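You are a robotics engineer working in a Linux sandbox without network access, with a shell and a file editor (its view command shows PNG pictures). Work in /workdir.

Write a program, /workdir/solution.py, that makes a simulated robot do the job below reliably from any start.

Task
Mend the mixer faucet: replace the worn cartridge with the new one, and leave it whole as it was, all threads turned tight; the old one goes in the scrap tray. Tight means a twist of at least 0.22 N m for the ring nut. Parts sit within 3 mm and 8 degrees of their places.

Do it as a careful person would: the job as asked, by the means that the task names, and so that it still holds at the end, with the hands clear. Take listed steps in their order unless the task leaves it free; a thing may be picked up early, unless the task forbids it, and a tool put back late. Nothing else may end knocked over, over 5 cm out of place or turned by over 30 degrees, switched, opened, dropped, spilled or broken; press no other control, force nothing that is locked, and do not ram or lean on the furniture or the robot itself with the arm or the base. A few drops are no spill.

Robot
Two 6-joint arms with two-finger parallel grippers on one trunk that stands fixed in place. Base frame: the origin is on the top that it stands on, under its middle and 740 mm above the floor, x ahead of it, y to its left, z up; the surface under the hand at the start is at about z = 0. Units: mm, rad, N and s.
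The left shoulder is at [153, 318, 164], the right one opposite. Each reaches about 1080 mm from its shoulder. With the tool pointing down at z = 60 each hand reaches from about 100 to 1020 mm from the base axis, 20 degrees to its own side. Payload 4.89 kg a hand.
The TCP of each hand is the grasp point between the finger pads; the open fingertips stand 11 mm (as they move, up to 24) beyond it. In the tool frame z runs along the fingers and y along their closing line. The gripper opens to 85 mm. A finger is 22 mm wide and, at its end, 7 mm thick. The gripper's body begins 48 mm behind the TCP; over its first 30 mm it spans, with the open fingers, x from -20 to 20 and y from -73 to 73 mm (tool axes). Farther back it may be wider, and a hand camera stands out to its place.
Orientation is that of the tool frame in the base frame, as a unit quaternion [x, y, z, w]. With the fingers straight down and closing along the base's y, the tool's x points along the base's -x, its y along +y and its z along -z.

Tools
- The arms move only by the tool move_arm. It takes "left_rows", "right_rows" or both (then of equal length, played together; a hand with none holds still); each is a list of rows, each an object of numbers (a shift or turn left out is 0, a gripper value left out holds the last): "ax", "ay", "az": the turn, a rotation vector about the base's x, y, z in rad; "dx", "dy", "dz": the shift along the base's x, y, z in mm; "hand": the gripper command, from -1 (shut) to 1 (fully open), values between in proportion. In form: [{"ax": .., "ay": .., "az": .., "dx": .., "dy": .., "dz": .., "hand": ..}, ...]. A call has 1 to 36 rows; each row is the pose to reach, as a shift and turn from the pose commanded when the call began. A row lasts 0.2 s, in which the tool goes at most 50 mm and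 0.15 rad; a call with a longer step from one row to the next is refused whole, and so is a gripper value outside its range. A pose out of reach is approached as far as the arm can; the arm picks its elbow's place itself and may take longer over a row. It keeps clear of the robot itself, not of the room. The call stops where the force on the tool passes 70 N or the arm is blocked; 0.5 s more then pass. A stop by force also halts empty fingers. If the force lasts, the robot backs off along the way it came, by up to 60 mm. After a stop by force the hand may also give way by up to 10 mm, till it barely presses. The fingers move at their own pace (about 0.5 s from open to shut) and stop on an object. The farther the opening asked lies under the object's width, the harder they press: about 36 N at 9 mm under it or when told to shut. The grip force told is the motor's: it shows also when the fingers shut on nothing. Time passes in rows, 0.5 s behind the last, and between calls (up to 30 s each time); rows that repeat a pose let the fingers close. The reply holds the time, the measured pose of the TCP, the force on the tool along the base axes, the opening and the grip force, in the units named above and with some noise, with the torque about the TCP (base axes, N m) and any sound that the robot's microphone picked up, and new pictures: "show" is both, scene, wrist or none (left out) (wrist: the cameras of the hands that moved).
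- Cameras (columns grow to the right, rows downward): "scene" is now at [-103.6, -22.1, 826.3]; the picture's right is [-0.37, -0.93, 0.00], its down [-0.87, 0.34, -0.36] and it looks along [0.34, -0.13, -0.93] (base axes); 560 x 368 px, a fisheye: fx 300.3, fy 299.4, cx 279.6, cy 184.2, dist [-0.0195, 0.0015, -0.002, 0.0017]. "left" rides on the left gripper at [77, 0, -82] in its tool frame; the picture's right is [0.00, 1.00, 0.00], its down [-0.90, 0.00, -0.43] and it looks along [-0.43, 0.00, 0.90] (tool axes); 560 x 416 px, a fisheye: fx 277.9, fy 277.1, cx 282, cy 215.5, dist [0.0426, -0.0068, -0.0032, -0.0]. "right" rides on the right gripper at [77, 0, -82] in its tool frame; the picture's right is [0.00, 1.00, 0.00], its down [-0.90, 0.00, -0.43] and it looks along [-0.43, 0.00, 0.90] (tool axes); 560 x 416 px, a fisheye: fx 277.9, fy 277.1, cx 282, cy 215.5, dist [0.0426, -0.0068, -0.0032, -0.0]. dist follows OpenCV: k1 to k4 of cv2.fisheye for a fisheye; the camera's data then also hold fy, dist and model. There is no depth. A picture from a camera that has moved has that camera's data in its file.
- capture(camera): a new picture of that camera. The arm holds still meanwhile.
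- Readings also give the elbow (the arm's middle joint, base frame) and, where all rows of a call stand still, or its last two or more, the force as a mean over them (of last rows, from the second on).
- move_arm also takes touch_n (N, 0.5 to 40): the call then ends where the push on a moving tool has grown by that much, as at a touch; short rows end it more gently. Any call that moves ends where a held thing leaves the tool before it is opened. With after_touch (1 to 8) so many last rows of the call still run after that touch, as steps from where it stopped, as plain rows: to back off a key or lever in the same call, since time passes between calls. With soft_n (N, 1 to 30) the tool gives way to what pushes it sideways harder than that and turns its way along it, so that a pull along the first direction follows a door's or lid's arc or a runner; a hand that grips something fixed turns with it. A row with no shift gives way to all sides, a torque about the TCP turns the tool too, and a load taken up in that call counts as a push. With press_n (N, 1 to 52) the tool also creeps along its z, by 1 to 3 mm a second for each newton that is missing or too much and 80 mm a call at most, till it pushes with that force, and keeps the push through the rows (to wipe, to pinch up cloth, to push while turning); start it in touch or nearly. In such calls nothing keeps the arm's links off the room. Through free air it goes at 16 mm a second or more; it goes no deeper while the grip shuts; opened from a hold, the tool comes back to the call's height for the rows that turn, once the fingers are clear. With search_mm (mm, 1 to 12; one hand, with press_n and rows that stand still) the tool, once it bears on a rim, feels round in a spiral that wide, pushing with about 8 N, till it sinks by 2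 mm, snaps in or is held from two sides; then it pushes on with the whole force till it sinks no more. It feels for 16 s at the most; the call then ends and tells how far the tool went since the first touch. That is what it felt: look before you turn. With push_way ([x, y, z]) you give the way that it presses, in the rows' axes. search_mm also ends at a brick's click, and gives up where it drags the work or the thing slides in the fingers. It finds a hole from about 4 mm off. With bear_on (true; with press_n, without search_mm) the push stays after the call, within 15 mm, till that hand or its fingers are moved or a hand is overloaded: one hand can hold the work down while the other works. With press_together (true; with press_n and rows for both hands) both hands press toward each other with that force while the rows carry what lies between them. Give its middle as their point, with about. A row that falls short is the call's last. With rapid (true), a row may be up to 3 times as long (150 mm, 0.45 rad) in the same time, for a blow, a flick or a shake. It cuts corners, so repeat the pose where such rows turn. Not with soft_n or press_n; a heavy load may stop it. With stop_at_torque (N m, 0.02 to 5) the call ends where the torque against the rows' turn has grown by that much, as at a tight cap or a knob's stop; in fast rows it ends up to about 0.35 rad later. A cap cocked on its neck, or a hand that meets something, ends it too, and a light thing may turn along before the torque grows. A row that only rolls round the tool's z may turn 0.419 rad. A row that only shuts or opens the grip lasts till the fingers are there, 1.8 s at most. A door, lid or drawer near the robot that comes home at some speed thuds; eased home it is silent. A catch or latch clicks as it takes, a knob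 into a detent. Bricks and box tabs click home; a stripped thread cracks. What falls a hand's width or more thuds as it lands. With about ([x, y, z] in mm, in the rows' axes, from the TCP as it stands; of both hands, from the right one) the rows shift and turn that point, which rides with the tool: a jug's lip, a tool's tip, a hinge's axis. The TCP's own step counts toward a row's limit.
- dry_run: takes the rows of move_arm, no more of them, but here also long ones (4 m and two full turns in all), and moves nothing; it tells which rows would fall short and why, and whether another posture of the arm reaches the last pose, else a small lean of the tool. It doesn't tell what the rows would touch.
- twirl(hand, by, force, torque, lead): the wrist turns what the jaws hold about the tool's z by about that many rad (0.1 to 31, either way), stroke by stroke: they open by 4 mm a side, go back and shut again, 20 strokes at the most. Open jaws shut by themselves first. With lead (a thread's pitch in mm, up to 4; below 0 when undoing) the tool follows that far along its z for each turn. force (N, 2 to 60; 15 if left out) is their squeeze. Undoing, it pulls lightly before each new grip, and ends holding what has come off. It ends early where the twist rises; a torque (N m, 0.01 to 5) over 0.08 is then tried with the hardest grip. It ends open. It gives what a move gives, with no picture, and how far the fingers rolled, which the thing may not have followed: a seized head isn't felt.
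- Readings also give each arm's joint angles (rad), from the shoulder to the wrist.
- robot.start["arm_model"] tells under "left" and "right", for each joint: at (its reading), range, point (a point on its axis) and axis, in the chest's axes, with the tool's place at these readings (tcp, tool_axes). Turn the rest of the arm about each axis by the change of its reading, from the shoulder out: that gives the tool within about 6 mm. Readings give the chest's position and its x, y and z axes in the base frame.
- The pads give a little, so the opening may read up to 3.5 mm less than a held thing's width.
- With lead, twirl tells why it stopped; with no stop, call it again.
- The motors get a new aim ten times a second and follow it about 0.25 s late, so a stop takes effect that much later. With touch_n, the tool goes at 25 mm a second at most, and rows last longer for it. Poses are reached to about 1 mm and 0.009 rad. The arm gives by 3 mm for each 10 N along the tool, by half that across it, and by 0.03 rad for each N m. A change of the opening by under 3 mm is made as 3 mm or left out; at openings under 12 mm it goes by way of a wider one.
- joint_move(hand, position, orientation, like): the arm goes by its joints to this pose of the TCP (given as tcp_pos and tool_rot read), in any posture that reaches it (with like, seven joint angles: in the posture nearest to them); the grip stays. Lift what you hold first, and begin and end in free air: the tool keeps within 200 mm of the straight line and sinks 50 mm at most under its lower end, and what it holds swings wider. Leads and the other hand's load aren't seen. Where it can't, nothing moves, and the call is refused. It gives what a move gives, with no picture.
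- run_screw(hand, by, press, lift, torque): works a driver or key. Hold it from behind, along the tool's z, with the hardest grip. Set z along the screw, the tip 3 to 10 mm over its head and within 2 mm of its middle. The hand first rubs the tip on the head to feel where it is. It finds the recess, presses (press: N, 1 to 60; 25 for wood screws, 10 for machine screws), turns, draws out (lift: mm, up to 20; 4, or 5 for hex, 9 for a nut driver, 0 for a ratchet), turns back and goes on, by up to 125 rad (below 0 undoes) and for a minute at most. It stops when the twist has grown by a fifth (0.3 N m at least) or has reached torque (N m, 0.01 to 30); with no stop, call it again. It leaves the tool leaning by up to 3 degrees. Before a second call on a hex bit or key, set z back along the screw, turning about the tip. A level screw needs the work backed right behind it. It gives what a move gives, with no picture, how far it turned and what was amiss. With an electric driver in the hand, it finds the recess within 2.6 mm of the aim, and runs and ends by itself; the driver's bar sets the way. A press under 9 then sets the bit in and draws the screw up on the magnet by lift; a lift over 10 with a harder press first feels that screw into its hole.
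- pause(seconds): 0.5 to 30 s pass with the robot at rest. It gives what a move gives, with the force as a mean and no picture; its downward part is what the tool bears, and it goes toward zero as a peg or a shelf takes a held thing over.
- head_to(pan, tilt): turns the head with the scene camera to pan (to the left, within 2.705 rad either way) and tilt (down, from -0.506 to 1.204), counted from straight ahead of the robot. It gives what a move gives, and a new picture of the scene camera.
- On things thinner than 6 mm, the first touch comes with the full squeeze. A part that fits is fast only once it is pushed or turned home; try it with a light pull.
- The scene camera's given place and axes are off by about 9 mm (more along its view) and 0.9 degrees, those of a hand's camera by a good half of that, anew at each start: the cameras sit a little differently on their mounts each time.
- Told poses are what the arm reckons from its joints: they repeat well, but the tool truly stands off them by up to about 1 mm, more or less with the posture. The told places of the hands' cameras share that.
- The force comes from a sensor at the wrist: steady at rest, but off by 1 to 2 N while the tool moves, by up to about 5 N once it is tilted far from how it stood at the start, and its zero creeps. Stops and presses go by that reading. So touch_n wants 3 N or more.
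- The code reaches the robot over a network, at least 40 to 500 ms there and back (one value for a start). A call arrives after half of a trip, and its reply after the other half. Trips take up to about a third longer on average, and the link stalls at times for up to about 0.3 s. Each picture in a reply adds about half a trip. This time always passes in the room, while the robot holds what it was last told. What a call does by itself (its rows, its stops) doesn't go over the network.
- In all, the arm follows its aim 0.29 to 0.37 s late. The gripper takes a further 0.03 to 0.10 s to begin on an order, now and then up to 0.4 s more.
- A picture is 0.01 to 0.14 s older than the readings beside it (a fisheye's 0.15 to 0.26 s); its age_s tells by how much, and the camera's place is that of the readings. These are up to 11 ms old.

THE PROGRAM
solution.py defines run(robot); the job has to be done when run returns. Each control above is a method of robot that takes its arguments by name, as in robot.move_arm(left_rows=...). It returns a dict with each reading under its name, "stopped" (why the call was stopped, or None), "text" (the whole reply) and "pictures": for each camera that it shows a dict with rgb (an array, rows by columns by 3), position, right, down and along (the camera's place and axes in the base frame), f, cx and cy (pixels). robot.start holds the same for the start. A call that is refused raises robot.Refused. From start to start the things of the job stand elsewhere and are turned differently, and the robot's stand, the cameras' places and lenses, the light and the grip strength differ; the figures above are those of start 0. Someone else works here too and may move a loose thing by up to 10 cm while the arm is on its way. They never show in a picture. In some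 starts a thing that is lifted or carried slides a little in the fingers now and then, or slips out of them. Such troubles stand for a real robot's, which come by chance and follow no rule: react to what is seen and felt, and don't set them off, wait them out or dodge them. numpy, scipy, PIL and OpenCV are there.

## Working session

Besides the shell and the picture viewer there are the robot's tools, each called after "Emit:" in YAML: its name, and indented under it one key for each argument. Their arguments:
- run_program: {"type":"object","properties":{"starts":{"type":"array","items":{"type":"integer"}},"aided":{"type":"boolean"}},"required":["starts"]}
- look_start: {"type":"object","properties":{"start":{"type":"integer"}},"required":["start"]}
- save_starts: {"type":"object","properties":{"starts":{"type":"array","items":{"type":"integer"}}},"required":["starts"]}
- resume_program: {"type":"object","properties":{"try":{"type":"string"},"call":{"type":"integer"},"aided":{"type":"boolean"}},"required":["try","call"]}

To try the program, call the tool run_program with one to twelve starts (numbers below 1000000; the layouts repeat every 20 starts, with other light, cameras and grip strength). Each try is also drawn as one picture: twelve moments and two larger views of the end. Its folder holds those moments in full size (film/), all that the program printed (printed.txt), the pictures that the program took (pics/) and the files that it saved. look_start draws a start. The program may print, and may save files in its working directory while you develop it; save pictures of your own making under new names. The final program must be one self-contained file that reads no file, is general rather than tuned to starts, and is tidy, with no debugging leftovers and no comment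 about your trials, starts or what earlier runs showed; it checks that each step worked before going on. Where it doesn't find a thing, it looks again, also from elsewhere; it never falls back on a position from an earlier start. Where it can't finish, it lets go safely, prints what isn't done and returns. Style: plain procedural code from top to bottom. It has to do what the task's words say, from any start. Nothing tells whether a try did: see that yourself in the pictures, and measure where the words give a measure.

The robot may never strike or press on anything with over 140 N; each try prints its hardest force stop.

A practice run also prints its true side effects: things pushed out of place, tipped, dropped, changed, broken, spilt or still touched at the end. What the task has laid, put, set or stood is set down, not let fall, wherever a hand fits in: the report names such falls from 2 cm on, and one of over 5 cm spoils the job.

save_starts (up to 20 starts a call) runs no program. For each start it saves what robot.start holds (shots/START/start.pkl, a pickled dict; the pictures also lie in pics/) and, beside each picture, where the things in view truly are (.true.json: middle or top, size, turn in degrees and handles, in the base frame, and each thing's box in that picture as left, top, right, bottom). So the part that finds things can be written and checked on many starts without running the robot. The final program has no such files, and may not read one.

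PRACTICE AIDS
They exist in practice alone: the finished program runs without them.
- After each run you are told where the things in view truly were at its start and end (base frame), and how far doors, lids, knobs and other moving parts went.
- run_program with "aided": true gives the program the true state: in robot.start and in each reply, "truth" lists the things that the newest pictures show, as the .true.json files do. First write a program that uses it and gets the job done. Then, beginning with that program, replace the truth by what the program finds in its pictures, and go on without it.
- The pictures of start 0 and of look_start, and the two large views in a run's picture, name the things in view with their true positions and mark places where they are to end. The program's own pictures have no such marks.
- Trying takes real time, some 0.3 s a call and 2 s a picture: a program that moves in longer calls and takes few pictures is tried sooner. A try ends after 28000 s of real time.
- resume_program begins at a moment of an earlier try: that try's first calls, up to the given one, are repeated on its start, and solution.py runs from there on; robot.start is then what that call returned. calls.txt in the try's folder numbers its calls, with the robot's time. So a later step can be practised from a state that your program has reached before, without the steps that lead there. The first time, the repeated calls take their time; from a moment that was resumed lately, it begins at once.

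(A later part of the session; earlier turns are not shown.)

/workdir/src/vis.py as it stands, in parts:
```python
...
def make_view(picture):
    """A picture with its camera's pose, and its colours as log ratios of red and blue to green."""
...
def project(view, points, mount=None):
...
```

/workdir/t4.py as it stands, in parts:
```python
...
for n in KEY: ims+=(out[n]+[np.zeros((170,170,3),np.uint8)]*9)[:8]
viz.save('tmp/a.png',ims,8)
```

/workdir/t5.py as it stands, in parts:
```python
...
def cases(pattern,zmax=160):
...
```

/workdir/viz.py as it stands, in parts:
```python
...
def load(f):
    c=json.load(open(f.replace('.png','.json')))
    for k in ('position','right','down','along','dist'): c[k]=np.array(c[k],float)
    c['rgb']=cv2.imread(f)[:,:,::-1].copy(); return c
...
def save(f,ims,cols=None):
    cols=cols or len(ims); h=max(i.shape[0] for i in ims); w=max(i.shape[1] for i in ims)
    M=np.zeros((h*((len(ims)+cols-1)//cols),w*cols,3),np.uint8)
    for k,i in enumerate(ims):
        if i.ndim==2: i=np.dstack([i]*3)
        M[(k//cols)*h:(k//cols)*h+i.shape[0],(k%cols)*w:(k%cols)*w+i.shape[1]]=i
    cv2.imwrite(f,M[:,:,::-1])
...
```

```bash
cd /workdir && cat src/vis.py src/shape.py
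```

```text
# ---------------------------------------------------------------- pictures

def make_view(picture):
    """A picture with its camera's pose, and its colours as log ratios of red and blue to green."""
    rgb = cv2.GaussianBlur(np.asarray(picture["rgb"], np.float32), (0, 0), 0.6) + 4
    colour = np.dstack([np.log(rgb[..., 0] / rgb[..., 1]), np.log(rgb[..., 2] / rgb[..., 1]), np.log(rgb.mean(2))])
    axes = np.array([picture["right"], picture["down"], picture["along"]], float).T
    return {"colour": colour, "axes": Rotation.from_matrix(axes), "place": np.array(picture["position"], float),
            "focal": np.array([picture["f"], picture["fy"]]), "centre": np.array([picture["cx"], picture["cy"]]),
            "dist": np.array(picture["dist"], float)}


def camera_pose(view, mount=None):
    mount = STATE["mount"] if mount is None else mount
    return view["place"] + view["axes"].apply(mount[:3]), view["axes"] * Rotation.from_rotvec(mount[3:])


def project(view, points, mount=None):
    place, axes = camera_pose(view, mount)
    local = (np.asarray(points, float) - place) @ axes.as_matrix()
    radius = np.hypot(local[..., 0], local[..., 1]) + 1e-9
    angle = np.arctan2(radius, local[..., 2])
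    bent = angle * np.polyval([*view["dist"][::-1], 1.0], np.minimum(angle, 1.3) ** 2)
    return view["centre"] + view["focal"] * local[..., :2] * (bent / radius)[..., None]


def sample(view, points):
    """Red, blue and brightness at these points, each counted from the table's; zero where the picture ends."""
    pixels = project(view, points).astype(np.float32)
    flat = pixels if pixels.ndim == 3 else pixels.reshape(1, -1, 2)
    values = cv2.remap(view["colour"], flat[..., 0], flat[..., 1], cv2.INTER_LINEAR, borderMode=cv2.BORDER_REPLICATE)
    height, width = view["colour"].shape[:2]
    inside = (pixels > 0).all(-1) & (pixels[..., 0] < width - 1) & (pixels[..., 1] < height - 1)
    values = values.reshape(pixels.shape[:-1] + (3,)) - STATE["table_colour"]
    values[~inside] = (0.0, 0.0, -3.0)
    return values


def grid(centre, half, cell, z):
    steps = np.arange(-half, half + cell / 2, cell)
    x, y = np.meshgrid(centre[0] + steps, centre[1] + steps, indexing="ij")
    return np.dstack([x, y, np.full_like(x, z)])


def turned(points, yaw):
    return np.asarray(points, float) @ Rotation.from_euler("z", yaw).as_matrix().T


def ramp(values, low, high):
    return np.clip((values - low) / (high - low), 0, 1).astype(np.float32)


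def likeness(colour, kind):
    """How much each sample looks like a material, from 0 to 1."""
    red, blue, light = colour[..., 0], colour[..., 1], colour[..., 2]
    lit = ramp(light, -1.35, -1.05)
    if kind == "table":
        return lit * ramp(np.hypot(red, blue), 0.16, 0.10) * ramp(light, 0.75, 0.6)
    if kind == "wood":
        return lit * ramp(red - blue, 0.35, 0.5) * ramp(red, 0.8, 0.65) * ramp(blue, -0.6, -0.45)
    if kind == "tray":
        return lit * ramp(red, 0.5, 0.7) * ramp(blue, -0.3, -0.15)
    if kind == "blue":
        return lit * ramp(blue - red, 0.25, 0.5) * ramp(blue, 0.2, 0.35)
    if kind == "chrome":
        return lit * ramp(red, 0.08, 0.16) * ramp(red, 0.5, 0.4) * ramp(blue, -0.12, -0.04) * ramp(blue, 0.35, 0.25)
    if kind == "beige":
        return lit * ramp(red, 0.08, 0.16) * ramp(red - blue, 0.6, 0.45) * ramp(blue, 0.35, 0.25)
    return lit * ramp(blue, -0.2, -0.4) * ramp(red - blue, 0.35, 0.6)


def table_colour(views):
    """The commonest colour on the top in front of the robot."""
    STATE["table_colour"] = np.zeros(3, np.float32)
    values = np.concatenate([sample(view, grid((320, -100), 240, 6, 0)).reshape(-1, 3) for view in views])
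    values = values[values[:, 2] > 3.5]
    counts, red, blue = np.histogram2d(values[:, 0], values[:, 1], 100, [[-1, 1], [-1, 1]])
    i, j = np.unravel_index(ndimage.gaussian_filter(counts, 1).argmax(), counts.shape)
    return np.median(values[np.hypot(values[:, 0] - red[i], values[:, 1] - blue[j]) < 0.08], axis=0)


def best_rectangle(inside, outside, points, size):
    """Score, centre and yaw of the rectangle that `inside` fills and `outside` borders; its short side is along yaw."""
    cell = points[1, 0, 0] - points[0, 0, 0]
    patch = grid((0, 0), cell * math.ceil((math.hypot(*size) / 2 + 25) / cell), cell, 0)
    best = (-1.0, None, None)
    for yaw in np.radians(np.arange(-90, 90, 3)):
        edge = (np.abs(turned(patch, -yaw)[..., :2]) - np.array(size) / 2).max(-1)
        fill, border = ramp(edge, cell / 2, -cell / 2), ((edge > 0) & (edge < 14)).astype(np.float32)
        score = (cv2.filter2D(inside, -1, fill / fill.sum() - 0.5 * border / border.sum())
                 * cv2.filter2D(outside, -1, border / border.sum()))
        index = np.unravel_index(score.argmax(), score.shape)
        if score[index] > best[0]:
            best = (float(score[index]), points[index][:2], yaw)
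    return best


def spots(values, points, radius, count=1):
    """The strongest round spots of this radius in a map, as (contrast, place)."""
    cell = points[1, 0, 0] - points[0, 0, 0]
    core = cv2.GaussianBlur(values, (0, 0), 0.45 * radius / cell)
    reach = round(1.75 * radius / cell)
    ring = np.zeros((2 * reach + 1,) * 2, np.uint8)
    cv2.circle(ring, (reach, reach), reach, 1)
    contrast = core - cv2.dilate(cv2.GaussianBlur(values, (0, 0), 0.25 * radius / cell), ring)
    found = []
    for _ in range(count):
        index = np.unravel_index(contrast.argmax(), contrast.shape)
        strength, place = float(contrast[index]), points[index]
        for _ in range(3):
            distance = np.linalg.norm(points - place, axis=-1)
            rim = np.median(values[(distance > 1.4 * radius) & (distance < 2 * radius)])
            weight = ramp(values, rim + 0.3 * max(strength, 0.01), rim + 0.7 * max(strength, 0.01))
            weight = weight * (distance < 1.4 * radius) + 1e-9 * (distance < cell)
            place = (points * weight[..., None]).sum((0, 1)) / weight.sum()
        contrast[np.linalg.norm(points - points[index], axis=-1) < 2 * radius] = -9
        found.append((strength, place))
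    return found


def find_dots(view, centre, z, reach):
    """The red and the blue dot on the lever's head, or None."""
    points = grid(centre, reach + 16, 0.5, z)
    colour = sample(view, points)
    warmth = np.ascontiguousarray(colour[..., 0] - colour[..., 1])
    pairs = [(min(a, b), red, blue) for a, red in spots(np.ascontiguousarray(colour[..., 0]), points, 3.0, 3)
             for b, blue in spots(-warmth, points, 3.0, 3)
             if min(a, b) > 0.12 and abs(np.linalg.norm(red - blue) - DOT_GAP) < 2.5]
    return max(pairs, key=lambda pair: pair[0])[1:] if pairs else None


def find_board(views):
    points = grid((330, 0), 480, 4, BOARD_TOP)
    colours = [sample(view, points) for view in views]
    wood = np.max([likeness(colour, "wood") for colour in colours], axis=0)
    table = np.max([likeness(colour, "table") for colour in colours], axis=0)
    score, centre, yaw = best_rectangle(wood * (1 - table), table, points, BOARD_SIZE)
    return (centre, yaw, score) if score > 0.3 else None


def board_marks(view, centre, yaw):
    """Pixels of the board's screws (0 to 3) and of the lever's dots (4, 5), as far as they show."""
    marks = {}
    for k, screw in enumerate(turned(SCREWS, yaw)):
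        points = grid(centre + screw[:2], 22, 0.5, screw[2])
        colour = sample(view, points)
        strength, place = spots(np.ascontiguousarray(colour[..., 1] - colour[..., 0]), points, 4.5)[0]
        if strength > 0.15:
            marks[k] = project(view, place)
    dots = find_dots(view, centre, LEVER_TOP, 25)
    if dots is not None:
        marks[4], marks[5] = project(view, dots[0]), project(view, dots[1])
    return marks


def fit_faucet(views, marks, centre, yaw):
    """The camera's error on its mount and the faucet's x, y and yaw, from its marks seen from several sides."""
    def misfit(values):
        dots = [[values[9], values[10] + side * DOT_GAP / 2, LEVER_TOP + values[11]] for side in (1, -1)]
        points = turned([*SCREWS, *dots], values[8]) + [values[6], values[7], 0]
        errors = [project(view, points[k], values[:6]) - pixel
                  for view, seen in zip(views, marks) for k, pixel in seen.items()]
        return np.concatenate([*errors, values[:3] / 30, values[3:6] / 0.04, values[9:] / 6])
    fit = least_squares(misfit, [0] * 6 + [*centre, yaw, 0, 0, 0], loss="soft_l1", f_scale=0.5, x_scale="jac")
    return fit.x[:6], fit.x[6:9], float(np.median(np.abs(fit.fun[:-9])))


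def find_tray(views):
    points = grid((330, -50), 450, 3, 14)
    colours = [sample(view, points) for view in views]
    red = np.max([likeness(colour, "tray") for colour in colours], axis=0)
    score, centre, yaw = best_rectangle(red, 1 - red, points, TRAY_SIZE)
    return np.array([*centre, yaw]) if score > 0.45 else None


# ---------------------------------------------------------------- the parts' shapes

@lru_cache
def faces(name):
    """The part's surface as quadrangles, and the material of each."""
    part, quads, materials = PARTS[name], [], []
    ring = np.array([[math.cos(a), math.sin(a), 0] for a in np.linspace(0, 2 * math.pi, 33)])
    circles = [radius * ring + [0, 0, z] for radius, z in part["outline"]]
    bands = [np.stack([low[:-1], low[1:], high[1:], high[:-1]], axis=1) for low, high in zip(circles, circles[1:])]
    for x0, x1, half, z0, z1 in part["boxes"]:
        low, high = (np.array([[x0, -half, z], [x1, -half, z], [x1, half, z], [x0, half, z]], float) for z in (z0, z1))
        sides = np.stack([low, np.roll(low, -1, 0), np.roll(high, -1, 0), high], axis=1)
        bands.append(np.concatenate([sides, [low, high]]))
    for band, material in zip(bands, part["materials"]):
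        quads.append(band)
        materials += [material] * len(band)
    return np.concatenate(quads), np.array(materials)


def height_of(name):
    return faces(name)[0][..., 2].max()


def in_room(thing, points):
    """Points of the part's own frame in the base frame."""
    stance, middle = STANCES[thing.stance].as_matrix(), [0, 0, height_of(thing.name) / 2]
    lowest = ((faces(thing.name)[0] - middle) @ stance.T)[..., 2].min()
    return turned(np.subtract(points, middle) @ stance.T, thing.yaw) + [thing.x, thing.y, thing.floor - lowest]


def draw(view, thing, kinds, half, cell, z):
    """The part as this view would show it on the plane z: 0 background, 1 unknown, from 2 on the kinds of material.

    Metal that mirrors the table is unknown.
    """
    quads, materials = in_room(thing, faces(thing.name)[0]), faces(thing.name)[1]
    eye = camera_pose(view)[0]
    rays = quads.mean(1) - eye
    normals = np.cross(quads[:, 2] - quads[:, 0], quads[:, 3] - quads[:, 1])
    mirrored = rays[:, 2] - 2 * normals[:, 2] * (rays * normals).sum(1) / (normals ** 2).sum(1)
    labels = np.ones(len(quads), int)
    for k, kind in enumerate(kinds):
        labels[(materials == kind) & ((mirrored > 0) | (kind not in ("chrome", "brass")))] = k + 2
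    flat = eye[:2] + (quads - eye)[..., :2] * (z - eye[2]) / (quads - eye)[..., 2:]
    corners = np.round((flat - [thing.x, thing.y] + half)[..., ::-1] * 16 / cell).astype(np.int32)
    image = np.zeros((round(2 * half / cell) + 1,) * 2, np.uint8)
    for k in np.argsort(-np.linalg.norm(rays, axis=1)):
        cv2.fillConvexPoly(image, corners[k], int(labels[k]), cv2.LINE_8, 4)
    return image


def fit_shape(view, thing, turns, reach, cell):
    """Turns the part by each of these angles and slides it over the picture; gives the best (score, thing)."""
    kinds = list(dict.fromkeys(kind for kind in PARTS[thing.name]["materials"] if kind))
    half, z = 120 if thing.name == "lever" else 64, thing.floor + 20
    colour = sample(view, grid((thing.x, thing.y), half + reach, cell, z))
    maps = [likeness(colour, kind) for kind in kinds]
    best = (-1.0, thing)
    for turn in turns:
        trial = thing._replace(yaw=thing.yaw + turn)
        labels = draw(view, trial, kinds, half, cell, z)
        border = (cv2.dilate(labels, np.ones((2 * round(4 / cell) + 1,) * 2, np.uint8)) > 0) & (labels == 0)
        hits = sum(cv2.matchTemplate(values, np.float32(labels == k + 2), cv2.TM_CCORR) for k, values in enumerate(maps))
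        spill = cv2.matchTemplate(np.max(maps, axis=0), np.float32(border), cv2.TM_CCORR)
        score = hits / ((labels >= 2).sum() + 2 * spill + 1)
        i, j = np.unravel_index(score.argmax(), score.shape)
        if score[i, j] > best[0]:
            best = (float(score[i, j]), trial._replace(x=thing.x + i * cell - reach, y=thing.y + j * cell - reach))
    return best


def is_round(thing):
    return thing.stance != "lying" and thing.name not in ("lever", "new cartridge")


def floor_at(place):
    for pose, size, top in ((STATE["faucet"], BOARD_SIZE, BOARD_TOP), (STATE["tray"], TRAY_SIZE, TRAY_FLOOR)):
        if pose is not None and (np.abs(turned([place[0] - pose[0], place[1] - pose[1], 0], -pose[2])[:2]) < np.divide(size, 2)).all():
            return top
    return 0.0


def recognise(view, name, place):
    """The best (score, thing) for this part within some 2 cm of the place."""
    found = []
    for stance in PARTS[name]["stances"]:
        thing = Thing(name, place[0], place[1], floor_at(place), 0.0, stance)
        if name == "lever" and stance in ("upright", "inverted"):
            if (find_dots(view, place, thing.floor + height_of(name), 24) is None) == (stance == "upright"):
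                continue
        turns = np.zeros(1) if is_round(thing) else np.arange(-15, 15) * math.pi / 15
        thing = fit_shape(view, thing, turns, 24, 2.0)[1]
        if stance == "upright" and name == "new cartridge":
            thing = fit_shape(view, thing, turns[8:23], 4, 0.5)[1]
        found.append(fit_shape(view, thing, turns[np.abs(turns) < 0.7] / 5, 4, 1.0))
    thing = max(found, key=lambda pair: pair[0])[1]
    return fit_shape(view, thing, [0] if is_round(thing) else np.arange(-2, 3) * 0.012, 2, 0.5)
```

```bash
cd /workdir && cat src/room.py src/main.py src/dev.py
```

```text
# ---------------------------------------------------------------- room on the table

def block(x_range, y_range, top, pose):
    """Columns (x, y, top) that fill a rectangle given in the frame of a thing at pose (x, y, yaw)."""
    x, y = np.meshgrid(*(np.linspace(*span, math.ceil((span[1] - span[0]) / 10) + 1) for span in (x_range, y_range)))
    return turned(np.c_[x.ravel(), y.ravel(), np.full(x.size, top)], pose[2]) + [pose[0], pose[1], 0]


def part_columns(name, pose):
    half = 0.8 * PARTS[name]["radius"]
    return block((-98 if name == "lever" else -half, half), (-half, half), PARTS[name]["height"] + 4, pose)


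def known_columns(skip=None):
    faucet, board, tray = STATE["faucet"], np.array(BOARD_SIZE) / 2, np.array(TRAY_SIZE) / 2
    columns = [block((-board[0], board[0]), (-board[1], board[1]), BOARD_TOP, faucet),
               block((-24, 24), (-24, 24), LEVER_TOP, faucet), block((-115, 0), (-15, 15), 88, faucet),
               block((-tray[0], tray[0]), (-tray[1], tray[1]), 22, STATE["tray"])]
    return np.concatenate(columns + [part_columns(name, pose) for name, pose in STATE["loose"].items() if name != skip])


def unknown_columns(views):
    """Whatever is not bare table in any view, and is no known thing, counts as tall."""
    points = grid((350, -50), 520, 5, 0)
    bare = np.max([likeness(sample(view, points), "table") for view in views], axis=0) > 0.5
    taken = points[::2, ::2][ndimage.binary_opening(~bare, iterations=2)[::2, ::2]]
    taken = taken[cKDTree(known_columns()[:, :2]).query(taken[:, :2])[0] > 25]
    return taken + [0, 0, 270]


def clearance(pose, opening, skip=None):
    """The least distance between the hand at this pose and what stands on the table."""
    balls = np.array([[0, side * (opening / 2 + out), z, radius] for side in (-1, 1)
                      for out, z, radius in ((2, 12, 10), (8, -12, 13), (16, -36, 16))]
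                     + [[0, -48, -66, 24], [0, 48, -66, 24], [0, 0, -100, 42], [0, 0, -170, 50], [77, 0, -90, 28]])
    centres = orientation(pose[3], pose[4]).apply(balls[:, :3]) + pose[:3]
    columns = np.concatenate([known_columns(skip), STATE["unknown"]])
    offsets = centres[:, None] - columns[None]
    offsets[..., 2] = np.maximum(offsets[..., 2], 0)
    return (np.linalg.norm(offsets, axis=-1).min(1) - balls[:, 3]).min()


def free_spot(name):
    """The place nearest to the faucet where this part can stand with room for the hand around it."""
    faucet = STATE["faucet"]
    places = grid((400, -130), 300, 10, 0).reshape(-1, 3)[:, :2]
    reach = np.linalg.norm(places - STATE["shoulder"], axis=1)
    places = places[(reach > 300) & (reach < 720) & (places[:, 0] > 180)]
    outline = part_columns(name, (0, 0, faucet[2]))[:, :2]
    columns = np.concatenate([known_columns(name), STATE["unknown"]])
    room = np.full(len(places), 70.0)
    for low, high, margin in ((0, 50, 0), (50, 300, 35)):
        tree = cKDTree(columns[(columns[:, 2] >= low) & (columns[:, 2] < high), :2])
        room = np.minimum(room, tree.query(places[:, None] + outline[None])[0].min(1) - margin)
    way = faucet[:2] + (places[:, None] - faucet[:2]) * np.linspace(0.4, 1, 8)[None, :, None]
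    room[cKDTree(STATE["unknown"][:, :2]).query(way)[0].min(1) < 60] = 0
    best = np.argmax(room - 0.1 * np.linalg.norm(places - faucet[:2], axis=1))
    if room[best] < 20:
        raise Trouble("there is no free room for the " + name)
    return places[best]


def hand_yaws(place, yaw=0.0, period=math.pi / 12):
    """The yaws, a period apart, that the wrist allows over this place; the nearest to its present one first."""
    middle = wrist_middle(place)
    yaws = near_angle(yaw, middle, period) + period * np.arange(-12, 13)
    limit = min(WRIST_RANGE, 2.0 + period / 2)
    return sorted(yaws[np.abs(yaws - middle) < limit], key=lambda value: abs(value - here()[3]))


def best_pose(poses, opening, skip=None):
    """The first of the poses with the most room that the arm can reach from above, or None."""
    rooms = [min(clearance(pose, opening, skip), 15.0) for pose in poses]
    for k in sorted(range(len(poses)), key=lambda k: -round(rooms[k] / 5)):
        if rooms[k] > -12 and reachable(*route(poses[k])):
            return np.array(poses[k])
    return None


# ---------------------------------------------------------------- looking

def look():
    return make_view(command("capture", camera="right")["pictures"]["right"])


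def look_from(pose):
    travel(pose, opening=85)
    return look()


def survey():
    """Finds the faucet, the tray, the new cartridge and the free room, and sets the hand camera right."""
    views = [look_from((x, y, SURVEY_Z, 0, 0)) for x, y in SURVEY_PLACES]
    STATE["table_colour"] = table_colour(views)
    board = find_board(views)
    if board is None:
        raise Trouble("the faucet was not found")
    centre, yaw = board[:2]
    close = [look_from((centre[0] + out * math.cos(turn), centre[1] + out * math.sin(turn), 240, turn, 0))
             for turn, out in ((math.pi, 0), (math.pi / 2, 50), (0, 0))]
    for group in (close, close + views):
        marks = [board_marks(view, centre, yaw) for view in group]
        STATE["mount"], STATE["faucet"], misfit = fit_faucet(group, marks, centre, yaw)
        centre, yaw = STATE["faucet"][:2], STATE["faucet"][2]
    note("faucet", STATE["faucet"], misfit, STATE["mount"])
    if misfit > 1:
        raise Trouble("the faucet's place is not clear")
    STATE["tray"] = find_tray(views)
    STATE["loose"]["new cartridge"] = true_pose("new cartridge")
    STATE["unknown"] = unknown_columns(views + close)


def sight(name):
    look()
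    pose = true_pose(name)
    note("sight", name, pose)
    return pose


# ---------------------------------------------------------------- parts on the table

def spread(width):
    return min(width + 22, 80)


def set_down(name, place, floor=0.0):
    """Stands the held part at this place and lets go; False if it was lost or met something."""
    part = PARTS[name]
    height = floor + part["grip"]
    yaw = hand_yaws(place, STATE["faucet"][2], 2 * math.pi if name == "lever" else math.pi / 12)[0]
    travel((*place, height + 35, yaw, 0))
    if not holds(part["width"]):
        return False
    descend(height - 6, touch=4)
    note("set down", name, here()[2] - height)
    ease()
    set_fingers(spread(part["width"]))
    move(at_height(here(), HOVER_Z))
    return True


def pick_up(name):
    """Takes a part from the table, centred in the fingers; False if that failed."""
    part = PARTS[name]
    period = {"lever": 2 * math.pi, "new cartridge": math.pi / 2}.get(name, math.pi / 12)
    opening = spread(part["width"])
    for _ in range(4):
        x, y, yaw = STATE["loose"][name]
        poses = [(x, y, part["grip"], turn, 0) for turn in hand_yaws((x, y), yaw, period)]
        pose = best_pose(poses, opening, name)
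        if pose is None:
            raise Trouble("the %s cannot be reached" % name)
        travel(at_height(pose, HOVER_Z), opening=opening)
        seen = sight(name)
        if seen is None:
            look_from((x, y, 400, 0, 0))
            seen = true_pose(name)
            if seen is None:
                raise Trouble("the %s was not found" % name)
        STATE["loose"][name] = seen
        if math.dist(seen[:2], (x, y)) < 6:
            break
    pose[:2], pose[3] = seen[:2], near_angle(seen[2], pose[3], period) if period > 1 else pose[3]
    move(at_height(pose, HOVER_Z - 10))
    if not descend(pose[2]):
        move(at_height(here(), HOVER_Z))
        return False
    set_fingers(0)
    if name in ("dome", "ring nut"):
        set_fingers(opening)
        pose[3] += math.copysign(math.pi / 2, wrist_middle(pose) - pose[3])
        move(pose)
        set_fingers(0)
    width = float(reading("opening"))
    if not holds(part["width"]) and not (name == "new cartridge" and holds(STEM_WIDTH)):
        set_fingers(opening)
        move(at_height(here(), HOVER_Z))
        return False
    lifted = at_height(pose, pose[2] + 10)
    lifted[:2] *= max(1, min(1 + 25 / math.hypot(*pose[:2]), 130 / math.hypot(*pose[:2])))
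    move(at_height(pose, lifted[2]), lifted, at_height(lifted, HOVER_Z))
    STATE["held yaw"] = seen[2] - pose[3] if period > 1 else 0
    STATE["held width"] = width
    return holds(width)


# ---------------------------------------------------------------- parts on the faucet

def over_faucet(z, yaw=0.0, period=math.pi):
    x, y, heading = STATE["faucet"]
    return np.array([x, y, z, hand_yaws((x, y), heading + yaw, period)[0], 0])


def feel_top(name, force=4.0):
    """Bears on the part's top with the fingertips and tells the height of that top."""
    part = PARTS[name]
    reach, top = finger_reach(part["probe"]), part["seat"] + part["height"]
    if math.dist(here()[:2], STATE["faucet"][:2]) < 10:
        move(at_height(here(), max(here()[2], CARRY_Z - 20)))
    travel(over_faucet(CARRY_Z - 10), opening=part["probe"])
    descend(top + reach - 8, touch=4)
    if force > 4:
        press(force)
    height = here()[2] - reach
    note("top", name, height)
    ease()
    move(at_height(here(), CARRY_Z - 10))
    return height


def grip_fixed(name):
    """Grips a part on the faucet. The jaws draw the hand onto the axis, which tells its place along their line."""
    if not grip(PARTS[name]["width"]):
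        return False
    if name in ("dome", "ring nut"):
        line = np.array([-math.sin(here()[3]), math.cos(here()[3])])
        STATE["faucet"][:2] += line * np.clip(line @ (here()[:2] - STATE["faucet"][:2]), -2, 2)
        note("axis", STATE["faucet"])
    return True


def take_hold(name, rise=0.0, period=math.pi):
    part = PARTS[name]
    pose = over_faucet(part["seat"] + part["grip"] + rise, period=2 * math.pi if name == "lever" else period)
    travel(at_height(pose, CARRY_Z - 20), opening=spread(part["width"]))
    return descend(pose[2]) and grip_fixed(name)


def wind_wrist(name, side):
    """Opens, turns the hand to one end of the wrist's range and grips again."""
    set_fingers(PARTS[name]["width"] + 14)
    roll(wrist_middle(here()) + side * STROKE / 2 - here()[3], step=0.4)
    move([*STATE["faucet"][:2], *here()[2:4], 0])
    return grip_fixed(name)


def unscrew():
    for _ in range(8):
        if not wind_wrist("ring nut", -1):
            return False
        roll(STROKE, THREAD_PITCH * STROKE / (2 * math.pi), step=0.25)
        height = here()[2]
        nudge((0, 0, 3.5))
        if here()[2] > height + 1.5:
            return True
        nudge((0, 0, -3.5))
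    return False


def screw_tight():
    for _ in range(8):
        if not wind_wrist("ring nut", 1):
            return False
        if not roll(-STROKE, press_n=4, stop_at_torque=0.12):
            for _ in range(16):
                roll(-0.02)
                if reading("torque")[2] > TIGHT_TORQUE:
                    return True
        ease()
    return False


def lift_off(name):
    """Draws the part off the faucet; False if the hand comes up empty."""
    part = PARTS[name]
    if take_hold(name) and (name != "ring nut" or unscrew()):
        move(at_height(here(), here()[2] + 25), step=3.0)
        move(at_height(here(), CARRY_Z), step=20.0)
        if holds(part["width"]):
            return True
    set_fingers(spread(part["width"]))
    move(at_height(here(), CARRY_Z))
    return False


def take_off(name):
    for _ in range(3):
        if lift_off(name):
            break
    else:
        raise Trouble("the %s did not come off" % name)
    look()
    if name == "worn cartridge":
        place, floor = STATE["tray"][:2], 4.0
    else:
        place, floor = free_spot(name), 0.0
    if not set_down(name, place, floor):
        look_from((*here()[:2], 400, 0, 0))
        raise Trouble("the %s was dropped" % name)
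    STATE["loose"][name] = np.array([*place, STATE["faucet"][2]])
    sight(name)


def lower_on(name):
    part = PARTS[name]
    seated = part["seat"] + part["grip"]
    start, stuck, force = {"new cartridge": (216, 15, 15), "ring nut": (195, 12, 5), "dome": (195, 14, 12),
                           "lever": (200, 11, 10)}[name]
    period = {"lever": 2 * math.pi, "new cartridge": math.pi}.get(name, math.pi / 12)
    pose = over_faucet(start, -STATE["held yaw"], period)
    travel(pose)
    look()
    if not holds(STATE["held width"]):
        return False
    descend(seated - 2, touch=4)
    note("touch", name, here()[2] - seated)
    if here()[2] > seated + stuck:
        press(max(force, 8), search_mm=4)
        note("search", name, here()[2] - seated)
    press(force, soft_n=2)
    note("press", name, here()[2] - seated)
    ease()
    set_fingers(spread(part["width"]))
    return True


def fit(name):
    for _ in range(3):
        if pick_up(name):
            break
    else:
        raise Trouble("the %s could not be picked up" % name)
    del STATE["loose"][name]
    if not lower_on(name):
        look_from((*here()[:2], 400, 0, 0))
        raise Trouble("the %s was dropped" % name)
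    if name == "ring nut":
        move(at_height(here(), PARTS[name]["seat"] + PARTS[name]["grip"] + 4.7))
        tight = screw_tight()
        note("tight", tight, reading("torque")[2])
        set_fingers(spread(PARTS[name]["width"]))
    top = feel_top(name, {"new cartridge": 20, "ring nut": 4, "dome": 40, "lever": 15}[name])
    error = top - PARTS[name]["seat"] - PARTS[name]["height"]
    note("FIT", name, error)
    look()
    if abs(error) > 2:
        raise Trouble("the %s is not seated" % name)


def run(robot):
    shoulder = robot.start["arm_model"]["right"]["point"][0][:2]
    STATE.update(robot=robot, reply=robot.start, mount=np.zeros(6), loose={}, tops={},
                 shoulder=np.add(shoulder, robot.start["chest position"][:2]))
    try:
        park_left_hand()
        survey()
        for name in ("lever", "dome", "ring nut", "worn cartridge"):
            take_off(name)
        for name in ("new cartridge", "ring nut", "dome", "lever"):
            fit(name)
        print("The faucet is mended.")
    except Trouble as trouble:
        print("Not done:", trouble)
        note("NOT DONE", trouble)
        look()
        move(at_height(here(), max(here()[2], 230)), opening=85)
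        look()
    move(at_height(here(), 400))
    look()


# ================================================================ development only
import pickle as _pickle
_LOG = open("log.txt", "w")
_DEV = {"n": 0, "truth": {}, "shots": [], "new": {}}
_command = command


def _fmt(value):
    if isinstance(value, (np.ndarray, list, tuple)):
        return "[" + " ".join(_fmt(v) for v in value) + "]"
    if isinstance(value, (float, np.floating)):
        return "%.2f" % value
    return str(value)


def note(*values):
    _LOG.write("## " + " ".join(_fmt(v) for v in values) + "\n")
    _LOG.flush()


def command(name, **arguments):
    import sys
    reply = _command(name, **arguments)
    _DEV["n"] += 1
    frame, names = sys._getframe(1), []
    while frame and len(names) < 4 and frame.f_code.co_name != "run":
        names.append(frame.f_code.co_name)
        frame = frame.f_back
    line = "%d %s" % (_DEV["n"], ">".join(names[::-1]))
    if "right_tcp_pos" in reply:
        pose = here()
        extra = [l[:170] for l in reply["text"].split("\n")
                 if not l.startswith(("time", "left_", "right_", "chest", "head pan", "left joints", "right joints", "stops so far"))]
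        line += " t=%.1f %s y%.1f t%.1f F%s Tz%.2f op%.1f %s" % (
            reply["time"], reply["right_tcp_pos"], math.degrees(pose[3]), math.degrees(pose[4]),
            reply["right_contact_force"], reply["right_torque"][2], reply["right_opening"], extra or "")
    elif name == "dry_run":
        line += " " + reply["text"][:120]
    if name == "capture":
        _DEV["new"] = {o["name"]: o for o in reply.get("truth", [])}
        _DEV["truth"].update(_DEV["new"])
        _DEV["shots"].append({"call": _DEV["n"], "by": names, "truth": _DEV["new"], "pose": here(),
                              "opening": float(reading("opening"))})
        line += " " + "; ".join("%s %s %s/%s" % (o["name"].split()[0][:4] + o["name"].split()[-1][:4], o["centre"], o["yaw"], o["tilt"])
                                for o in _DEV["new"].values() if "centre" in o and o["name"] != "leaflet")
        _pickle.dump({"shots": _DEV["shots"], "state": {k: v for k, v in STATE.items() if k not in ("robot", "reply")}},
                     open("dev.pkl", "wb"))
    _LOG.write(line + "\n")
    _LOG.flush()
    return reply


def true_pose(name):
    key = {"lever": "faucet lever", "dome": "faucet dome"}.get(name, name)
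    thing = _DEV["truth"].get(key)
    if thing is None:
        return None
    x, y, z = thing["centre"]
    if thing["tilt"] > 20:
        raise Trouble("FALLEN %s %s" % (name, thing))
    yaw = math.radians(thing["yaw"] + 90)
    if name == "lever":
        return np.array([x + 37.5 * math.cos(yaw), y + 37.5 * math.sin(yaw), yaw])
    return np.array([x, y, yaw])
```

```bash
cd /workdir && cat shots.py t5.py ed.py mont.py viz.py src/x_drop.py && ls runs
```

```text
import pickle,glob,viz,numpy as np
def shots(run):
    d=pickle.load(open(f'runs/{run}/dev.pkl','rb'))
    fs=sorted(glob.glob(f'runs/{run}/pics/*_right.png'))
    fs=fs[-len(d['shots']):]
    for s,f in zip(d['shots'],fs): s['file']=f; s['state']=d['state']
    return [s for s in d['shots'] if s['file']]
KEY={'lever':'faucet lever','dome':'faucet dome','ring nut':'ring nut','new cartridge':'new cartridge','worn cartridge':'worn cartridge'}
def load_src(g,files=('const','base','vis','shape')):
    exec(''.join(open(f'/workdir/src/{f}.py').read() for f in files),g)
from shots import *
import sys,time
load_src(globals())
def cases(pattern,zmax=160):
    for run in sorted(glob.glob('runs/'+pattern)):
        S=shots(run[5:]); STATE.update(S[0]['state'])
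        for sh in S:
            if sh['pose'][2]>zmax: continue
            for name in KEY:
                t=sh['truth'].get(KEY[name])
                if t and t['centre'][2]<45 and math.dist(t['centre'][:2],sh['pose'][:2])<(42 if name=='lever' else 6):
                    yield run[5:],sh,name,t
def middle(thing): return in_room(thing,[-37.5 if thing.name=='lever' else 0,0,height_of(thing.name)/2])
if __name__=='__main__':
    for run,sh,name,t in cases(sys.argv[1]):
        if len(sys.argv)>2 and name not in sys.argv[2:]: continue
        v=make_view(viz.load(sh['file'])); place=np.array(t['centre'][:2])+[7,-5]
        if name=='lever':
            a=math.radians(t['yaw']+90); place=place+37.5*np.array([math.cos(a),math.sin(a)])*(1 if t['tilt']<100 else 1)
        t0=time.time(); sc,th=recognise(v,name,place)
        print(run[-2:],name[:4],t['tilt'],th.stance,'%.2f'%sc,np.round(middle(th)[:2]-t['centre'][:2],1),'%.0f'%((math.degrees(th.yaw)-t['yaw']-90+90)%180-90),'%.1fs'%(time.time()-t0),end=' | ')
def sub(f,a,b,n=1):
    s=open(f).read(); assert a in s,(f,a); open(f,'w').write(s.replace(a,b) if n==0 else s.replace(a,b,n))
import sys
from PIL import Image
def mont(files,out,cols=3,scale=1.0,rot=0,crop=None):
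    ims=[Image.open(f).convert('RGB') for f in files]
    if crop: ims=[i.crop(crop) for i in ims]
    if rot: ims=[i.rotate(rot,expand=True) for i in ims]
    ims=[i.resize((int(i.width*scale),int(i.height*scale)),Image.LANCZOS) for i in ims]
    w=max(i.width for i in ims);h=max(i.height for i in ims)
    cols=min(cols,len(ims))
    M=Image.new('RGB',(w*cols,h*((len(ims)+cols-1)//cols)))
    for k,im in enumerate(ims): M.paste(im,((k%cols)*w,(k//cols)*h))
    M.save(out)
if __name__=='__main__':
    import argparse
    a=argparse.ArgumentParser();a.add_argument('files',nargs='+');a.add_argument('-o',default='tmp/m.png');a.add_argument('-c',type=int,default=3);a.add_argument('-s',type=float,default=1);a.add_argument('-r',type=int,default=0);a.add_argument('--crop',default=None)
    a=a.parse_args();mont(a.files,a.o,a.c,a.s,a.r,tuple(map(int,a.crop.split(','))) if a.crop else None)
import json, numpy as np, cv2
def load(f):
    c=json.load(open(f.replace('.png','.json')))
    for k in ('position','right','down','along','dist'): c[k]=np.array(c[k],float)
    c['rgb']=cv2.imread(f)[:,:,::-1].copy(); return c
def project(c,P):
    P=np.asarray(P,float)-c['position']
    x,y,z=P@c['right'],P@c['down'],P@c['along']
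    r=np.hypot(x,y)+1e-9; t=np.arctan2(r,z); k=c['dist']; t2=t*t
    d=t*(1+t2*(k[0]+t2*(k[1]+t2*(k[2]+t2*k[3]))))/r
    return np.stack([c['cx']+c['f']*d*x,c['cy']+c['fy']*d*y],-1)
def plane(c,o,u,v,half,res):
    n=int(2*half/res); g=(np.arange(n)-(n-1)/2)*res
    P=np.array(o,float)+g[None,:,None]*np.array(u,float)+g[:,None,None]*np.array(v,float)
    m=project(c,P).astype(np.float32)
    return cv2.remap(c['rgb'],m[...,0],m[...,1],cv2.INTER_CUBIC)
def top(c,x,y,z,half,res): return plane(c,[x,y,z],[0,-1,0],[-1,0,0],half,res)
def save(f,ims,cols=None):
    cols=cols or len(ims); h=max(i.shape[0] for i in ims); w=max(i.shape[1] for i in ims)
    M=np.zeros((h*((len(ims)+cols-1)//cols),w*cols,3),np.uint8)
    for k,i in enumerate(ims):
        if i.ndim==2: i=np.dstack([i]*3)
        M[(k//cols)*h:(k//cols)*h+i.shape[0],(k%cols)*w:(k%cols)*w+i.shape[1]]=i
    cv2.imwrite(f,M[:,:,::-1])
import glob
def truth0(s):
    T={}
    for c in ('scene','left','right'):
        for o in json.load(open(f'shots/{s%20}/pics/000_{c}.true.json'))['things']: T.setdefault(o['name'],o)
    return T
def pics(run): return [load(f) for f in sorted(glob.glob(f'runs/{run}/pics/*_right.png'))[1:]]
STARTS=[0,2,3,5,7,9,10,13,15,17,18,19]


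def run(robot):
    shoulder = robot.start["arm_model"]["right"]["point"][0][:2]
    STATE.update(robot=robot, reply=robot.start, mount=np.zeros(6), loose={}, tops={},
                 shoulder=np.add(shoulder, robot.start["chest position"][:2]))
    park_left_hand()
    survey()
    rng = np.random.default_rng(int(abs(STATE["mount"][0]) * 1e5))
    for name in ("new cartridge", "lever", "dome", "ring nut", "worn cartridge"):
        try:
            if not (pick_up(name) if name == "new cartridge" else lift_off(name)):
                continue
            place = free_spot(name)
            yaw = wrist_middle(place) + rng.uniform(-1.5, 1.5)
            travel((*place, 230, yaw, rng.uniform(-0.6, 0.6)))
            turn = rng.normal(0, 0.06, 3)
            command("move_arm", right_rows=[row(turn=turn, opening=80)])
            command("pause", seconds=3)
            look_from((place[0] - 60, place[1], 330, 0, 0))
            thing = _DEV["new"].get({"lever": "faucet lever", "dome": "faucet dome"}.get(name, name))
            note("fell", name, place, thing and (thing["centre"], thing["yaw"], thing["tilt"]))
            if thing is None:
                continue
            x, y, _ = thing["centre"]
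            STATE["loose"][name] = np.array([x, y, 0])
            for turn in (0, 1.57):
                pose = (x, y, 150, turn, 0)
                if clearance(pose, 85, name) > 5 and reachable(*route(pose)):
                    look_from(pose)
        except Mishap as e:
            note("mishap", e)
    for x, y in SURVEY_PLACES:
        look_from((x, y, SURVEY_Z, 0, 0))
002_start4
003_start4
004_start4
005_start4
006_start4
007_start4
008_start4
009_start4
010_start4
011_start4
012_start4
013_start0
013_start10
013_start13
013_start15
013_start17
013_start18
013_start19
013_start2
013_start3
013_start5
013_start7
013_start9
014_start13
014_start5
015_start0
015_start1
015_start10
015_start11
015_start12
015_start14
015_start2
015_start3
015_start6
015_start7
015_start8
015_start9
016_start20
016_start24
016_start25
016_start29
016_start30
016_start31
016_start33
016_start35
016_start36
016_start39
```

```bash
cd /workdir && python3 -c "
import json
d=json.load(open('shots/0/pics/000_scene.true.json')) if False else None
import glob
print(glob.glob('shots/0/*'), glob.glob('shots/0/pics/*'))
for f in glob.glob('shots/0/pics/*scene*.true.json'):
    for o in json.load(open(f)): print(o)
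"; nproc; python3 t5.py '016_*' | tail -70
```

```text
['shots/0/start.pkl', 'shots/0/pics'] ['shots/0/pics/000_scene.png', 'shots/0/pics/000_left.json', 'shots/0/pics/000_left.png', 'shots/0/pics/000_scene.json', 'shots/0/pics/000_scene.true.json', 'shots/0/pics/000_right.true.json', 'shots/0/pics/000_right.png', 'shots/0/pics/000_left.true.json', 'shots/0/pics/000_right.json']
time_s
things
2
20 new  0 upright 0.82 [2. 0.] 17 0.3s | 20 new  85 lying 0.87 [0.5 2. ] 88 0.3s | 20 dome 0 upright 0.87 [0.  1.5] -42 0.1s | 20 dome 0 upright 0.89 [0.5 1. ] -42 0.1s | 20 ring 0 upright 0.86 [-1.5  1. ] 45 0.1s | 20 ring 0 upright 0.87 [ 1. -1.] 45 0.1s | 20 worn 90 lying 0.92 [-1.5  1. ] -0 0.1s | 20 worn 90 lying 0.91 [-0.5 -0.5] -0 0.1s | 24 new  0 upright 0.85 [-2.5  0.5] -19 0.3s | 24 new  85 lying 0.87 [-2.  -0.5] 87 0.3s | 24 new  85 lying 0.81 [-1. -1.] 90 0.3s | 25 new  0 upright 0.86 [-0.5 -1. ] -15 0.3s | 25 new  85 lying 0.85 [-1.   0.5] 89 0.3s | 25 new  85 lying 0.87 [ 1.5 -1. ] 88 0.3s | 25 leve 0 upright 0.89 [-0.9 -2.6] 0 0.4s | 25 leve 0 upright 0.86 [ 0.2 -4.3] -0 0.4s | 29 new  0 upright 0.85 [-3.   0.5] 14 0.3s | 29 new  78 lying 0.76 [-2.   0.5] -26 0.3s | 29 new  78 lying 0.84 [-1.  0.] -23 0.3s | 29 leve 180 inverted 0.58 [-2.2  4.5] -1 0.4s | 29 leve 180 inverted 0.55 [-0.2  6. ] -1 0.4s | 29 dome 0 upright 0.86 [-2.  0.] 3 0.1s | 29 dome 0 upright 0.84 [-1. -1.] 3 0.1s | 29 ring 0 upright 0.87 [-3.  0.] -66 0.1s | 29 ring 0 upright 0.86 [-1.  -2.5] -66 0.1s | 29 worn 78 lying 0.88 [-1.  -0.5] 0 0.1s | 29 worn 78 lying 0.85 [ 0.5 -0.5] -4 0.1s | 30 new  0 upright 0.83 [-1.  -0.5] 1 0.3s | 30 new  90 lying 0.86 [-2.  -0.5] -0 0.3s | 30 new  90 lying 0.85 [-0.5 -2.5] 0 0.3s | 30 leve 0 upright 0.89 [-3.4  1.3] -0 0.4s | 30 leve 0 upright 0.89 [-0.9 -0.2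] -0 0.4s | 30 dome 180 inverted 0.69 [-0.5  1. ] 36 0.1s | 30 dome 180 inverted 0.71 [ 1. -1.] 36 0.1s | 30 ring 0 upright 0.86 [-1.5  0.5] -37 0.1s | 30 ring 0 upright 0.87 [ 0.5 -1.5] -37 0.1s | 30 worn 90 lying 0.92 [-0.5  0.5] 0 0.1s | 30 worn 90 lying 0.91 [ 1. -2.] 0 0.1s | 31 new  0 upright 0.82 [-2.5 -2.5] 0 0.3s | 31 new  90 lying 0.85 [-4.  -1.5] -0 0.3s | 31 new  90 lying 0.81 [-1.5 -4. ] 1 0.3s | 31 leve 180 inverted 0.52 [-11.1  -2.6] -10 0.4s | 31 leve 180 inverted 0.53 [-4.2 -6.6] 6 0.4s | 31 worn 90 lying 0.91 [-1.  -0.5] -1 0.1s | 31 worn 90 lying 0.91 [ 0.5 -2.5] -1 0.1s | 33 new  0 upright 0.84 [-1.   1.5] 2 0.3s | 33 new  90 lying 0.86 [ 0. -1.] 1 0.3s | 33 new  90 lying 0.84 [ 2.5 -3. ] 0 0.3s | 33 leve 180 inverted 0.56 [-0.5  2.1] 8 0.4s | 33 leve 180 inverted 0.55 [ 2.8 -1.2] -10 0.4s | 33 ring 0 upright 0.87 [-1.5 -0.5] -66 0.1s | 33 ring 0 upright 0.87 [ 1. -3.] -66 0.1s | 33 worn 90 lying 0.91 [-2.  0.] -0 0.1s | 33 worn 90 lying 0.91 [ 0.5 -2. ] -0 0.1s | 35 new  0 upright 0.82 [-3.   0.5] 1 0.3s | 35 new  90 lying 0.86 [-2.  -0.5] -1 0.3s | 35 new  90 lying 0.83 [ 0.5 -3. ] -1 0.3s | 35 dome 180 inverted 0.63 [-1.5  0. ] 85 0.1s | 35 dome 180 lying 0.43 [  1.  -19.5] -27 0.1s | 35 ring 0 upright 0.85 [-3.   0.5] 66 0.1s | 35 ring 0 upright 0.83 [-0.5 -2.5] 66 0.1s | 35 worn 90 lying 0.90 [-2.5  1.5] -0 0.1s | 35 worn 90 lying 0.91 [-1.  -0.5] -1 0.1s | 36 new  0 upright 0.82 [-2.5 -0.5] 0 0.3s | 36 new  0 upright 0.86 [-1.5 -0.5] 3 0.3s | 36 new  0 upright 0.83 [-1. -2.] 2 0.3s | 39 new  0 upright 0.81 [ 1.5 -2. ] 24 0.3s | 39 new  90 lying 0.83 [-3.  -1.5] -1 0.3s | 39 new  90 lying 0.80 [-1.5 -3. ] -1 0.3s | 39 leve 0 upright 0.90 [-1.3 -0.4] 0 0.4s | 39 leve 0 upright 0.90 [ 0.7 -3.9] 0 0.4s | 39 ring 180 inverted 0.92 [-2. -1.] -75 0.1s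 | 39 ring 180 inverted 0.94 [ 0. -2.] -75 0.1s | 
```

```bash
cd /workdir && cat > t6.py <<'E'
from t5 import *
ims=[]
for run,sh,name,t in cases('016_*'):
    if name=='new cartridge' and t['tilt']<5 and sh['pose'][2]<125:
        c=viz.load(sh['file']); v=make_view(c)
        p=project(v,np.array([*t['centre'][:2],40.]))
        x,y=int(p[0]),int(p[1])
        im=cv2.resize(np.pad(c['rgb'],((60,60),(60,60),(0,0)))[y:y+120,x:x+120],(300,300),interpolation=cv2.INTER_CUBIC)
        cv2.putText(im,'%s y%d h%d'%(run[-2:],t['yaw'],math.degrees(sh['pose'][3])),(5,20),0,0.6,(255,255,0),2)
        ims.append(im)
viz.save('tmp/a.png',ims[:10],5)
E
python3 t6.py; ls runs/015_start0 runs/015_start0/pics | head -60
```

```text
runs/015_start0:
calls.txt
dev.pkl
film
film.png
log.txt
pics
printed.txt
solution.py

runs/015_start0/pics:
000_left.json
000_left.png
000_right.json
000_right.png
000_scene.json
000_scene.png
004_right.json
004_right.png
006_right.json
006_right.png
009_right.json
009_right.png
012_right.json
012_right.png
014_right.json
014_right.png
017_right.json
017_right.png
019_right.json
019_right.png
```

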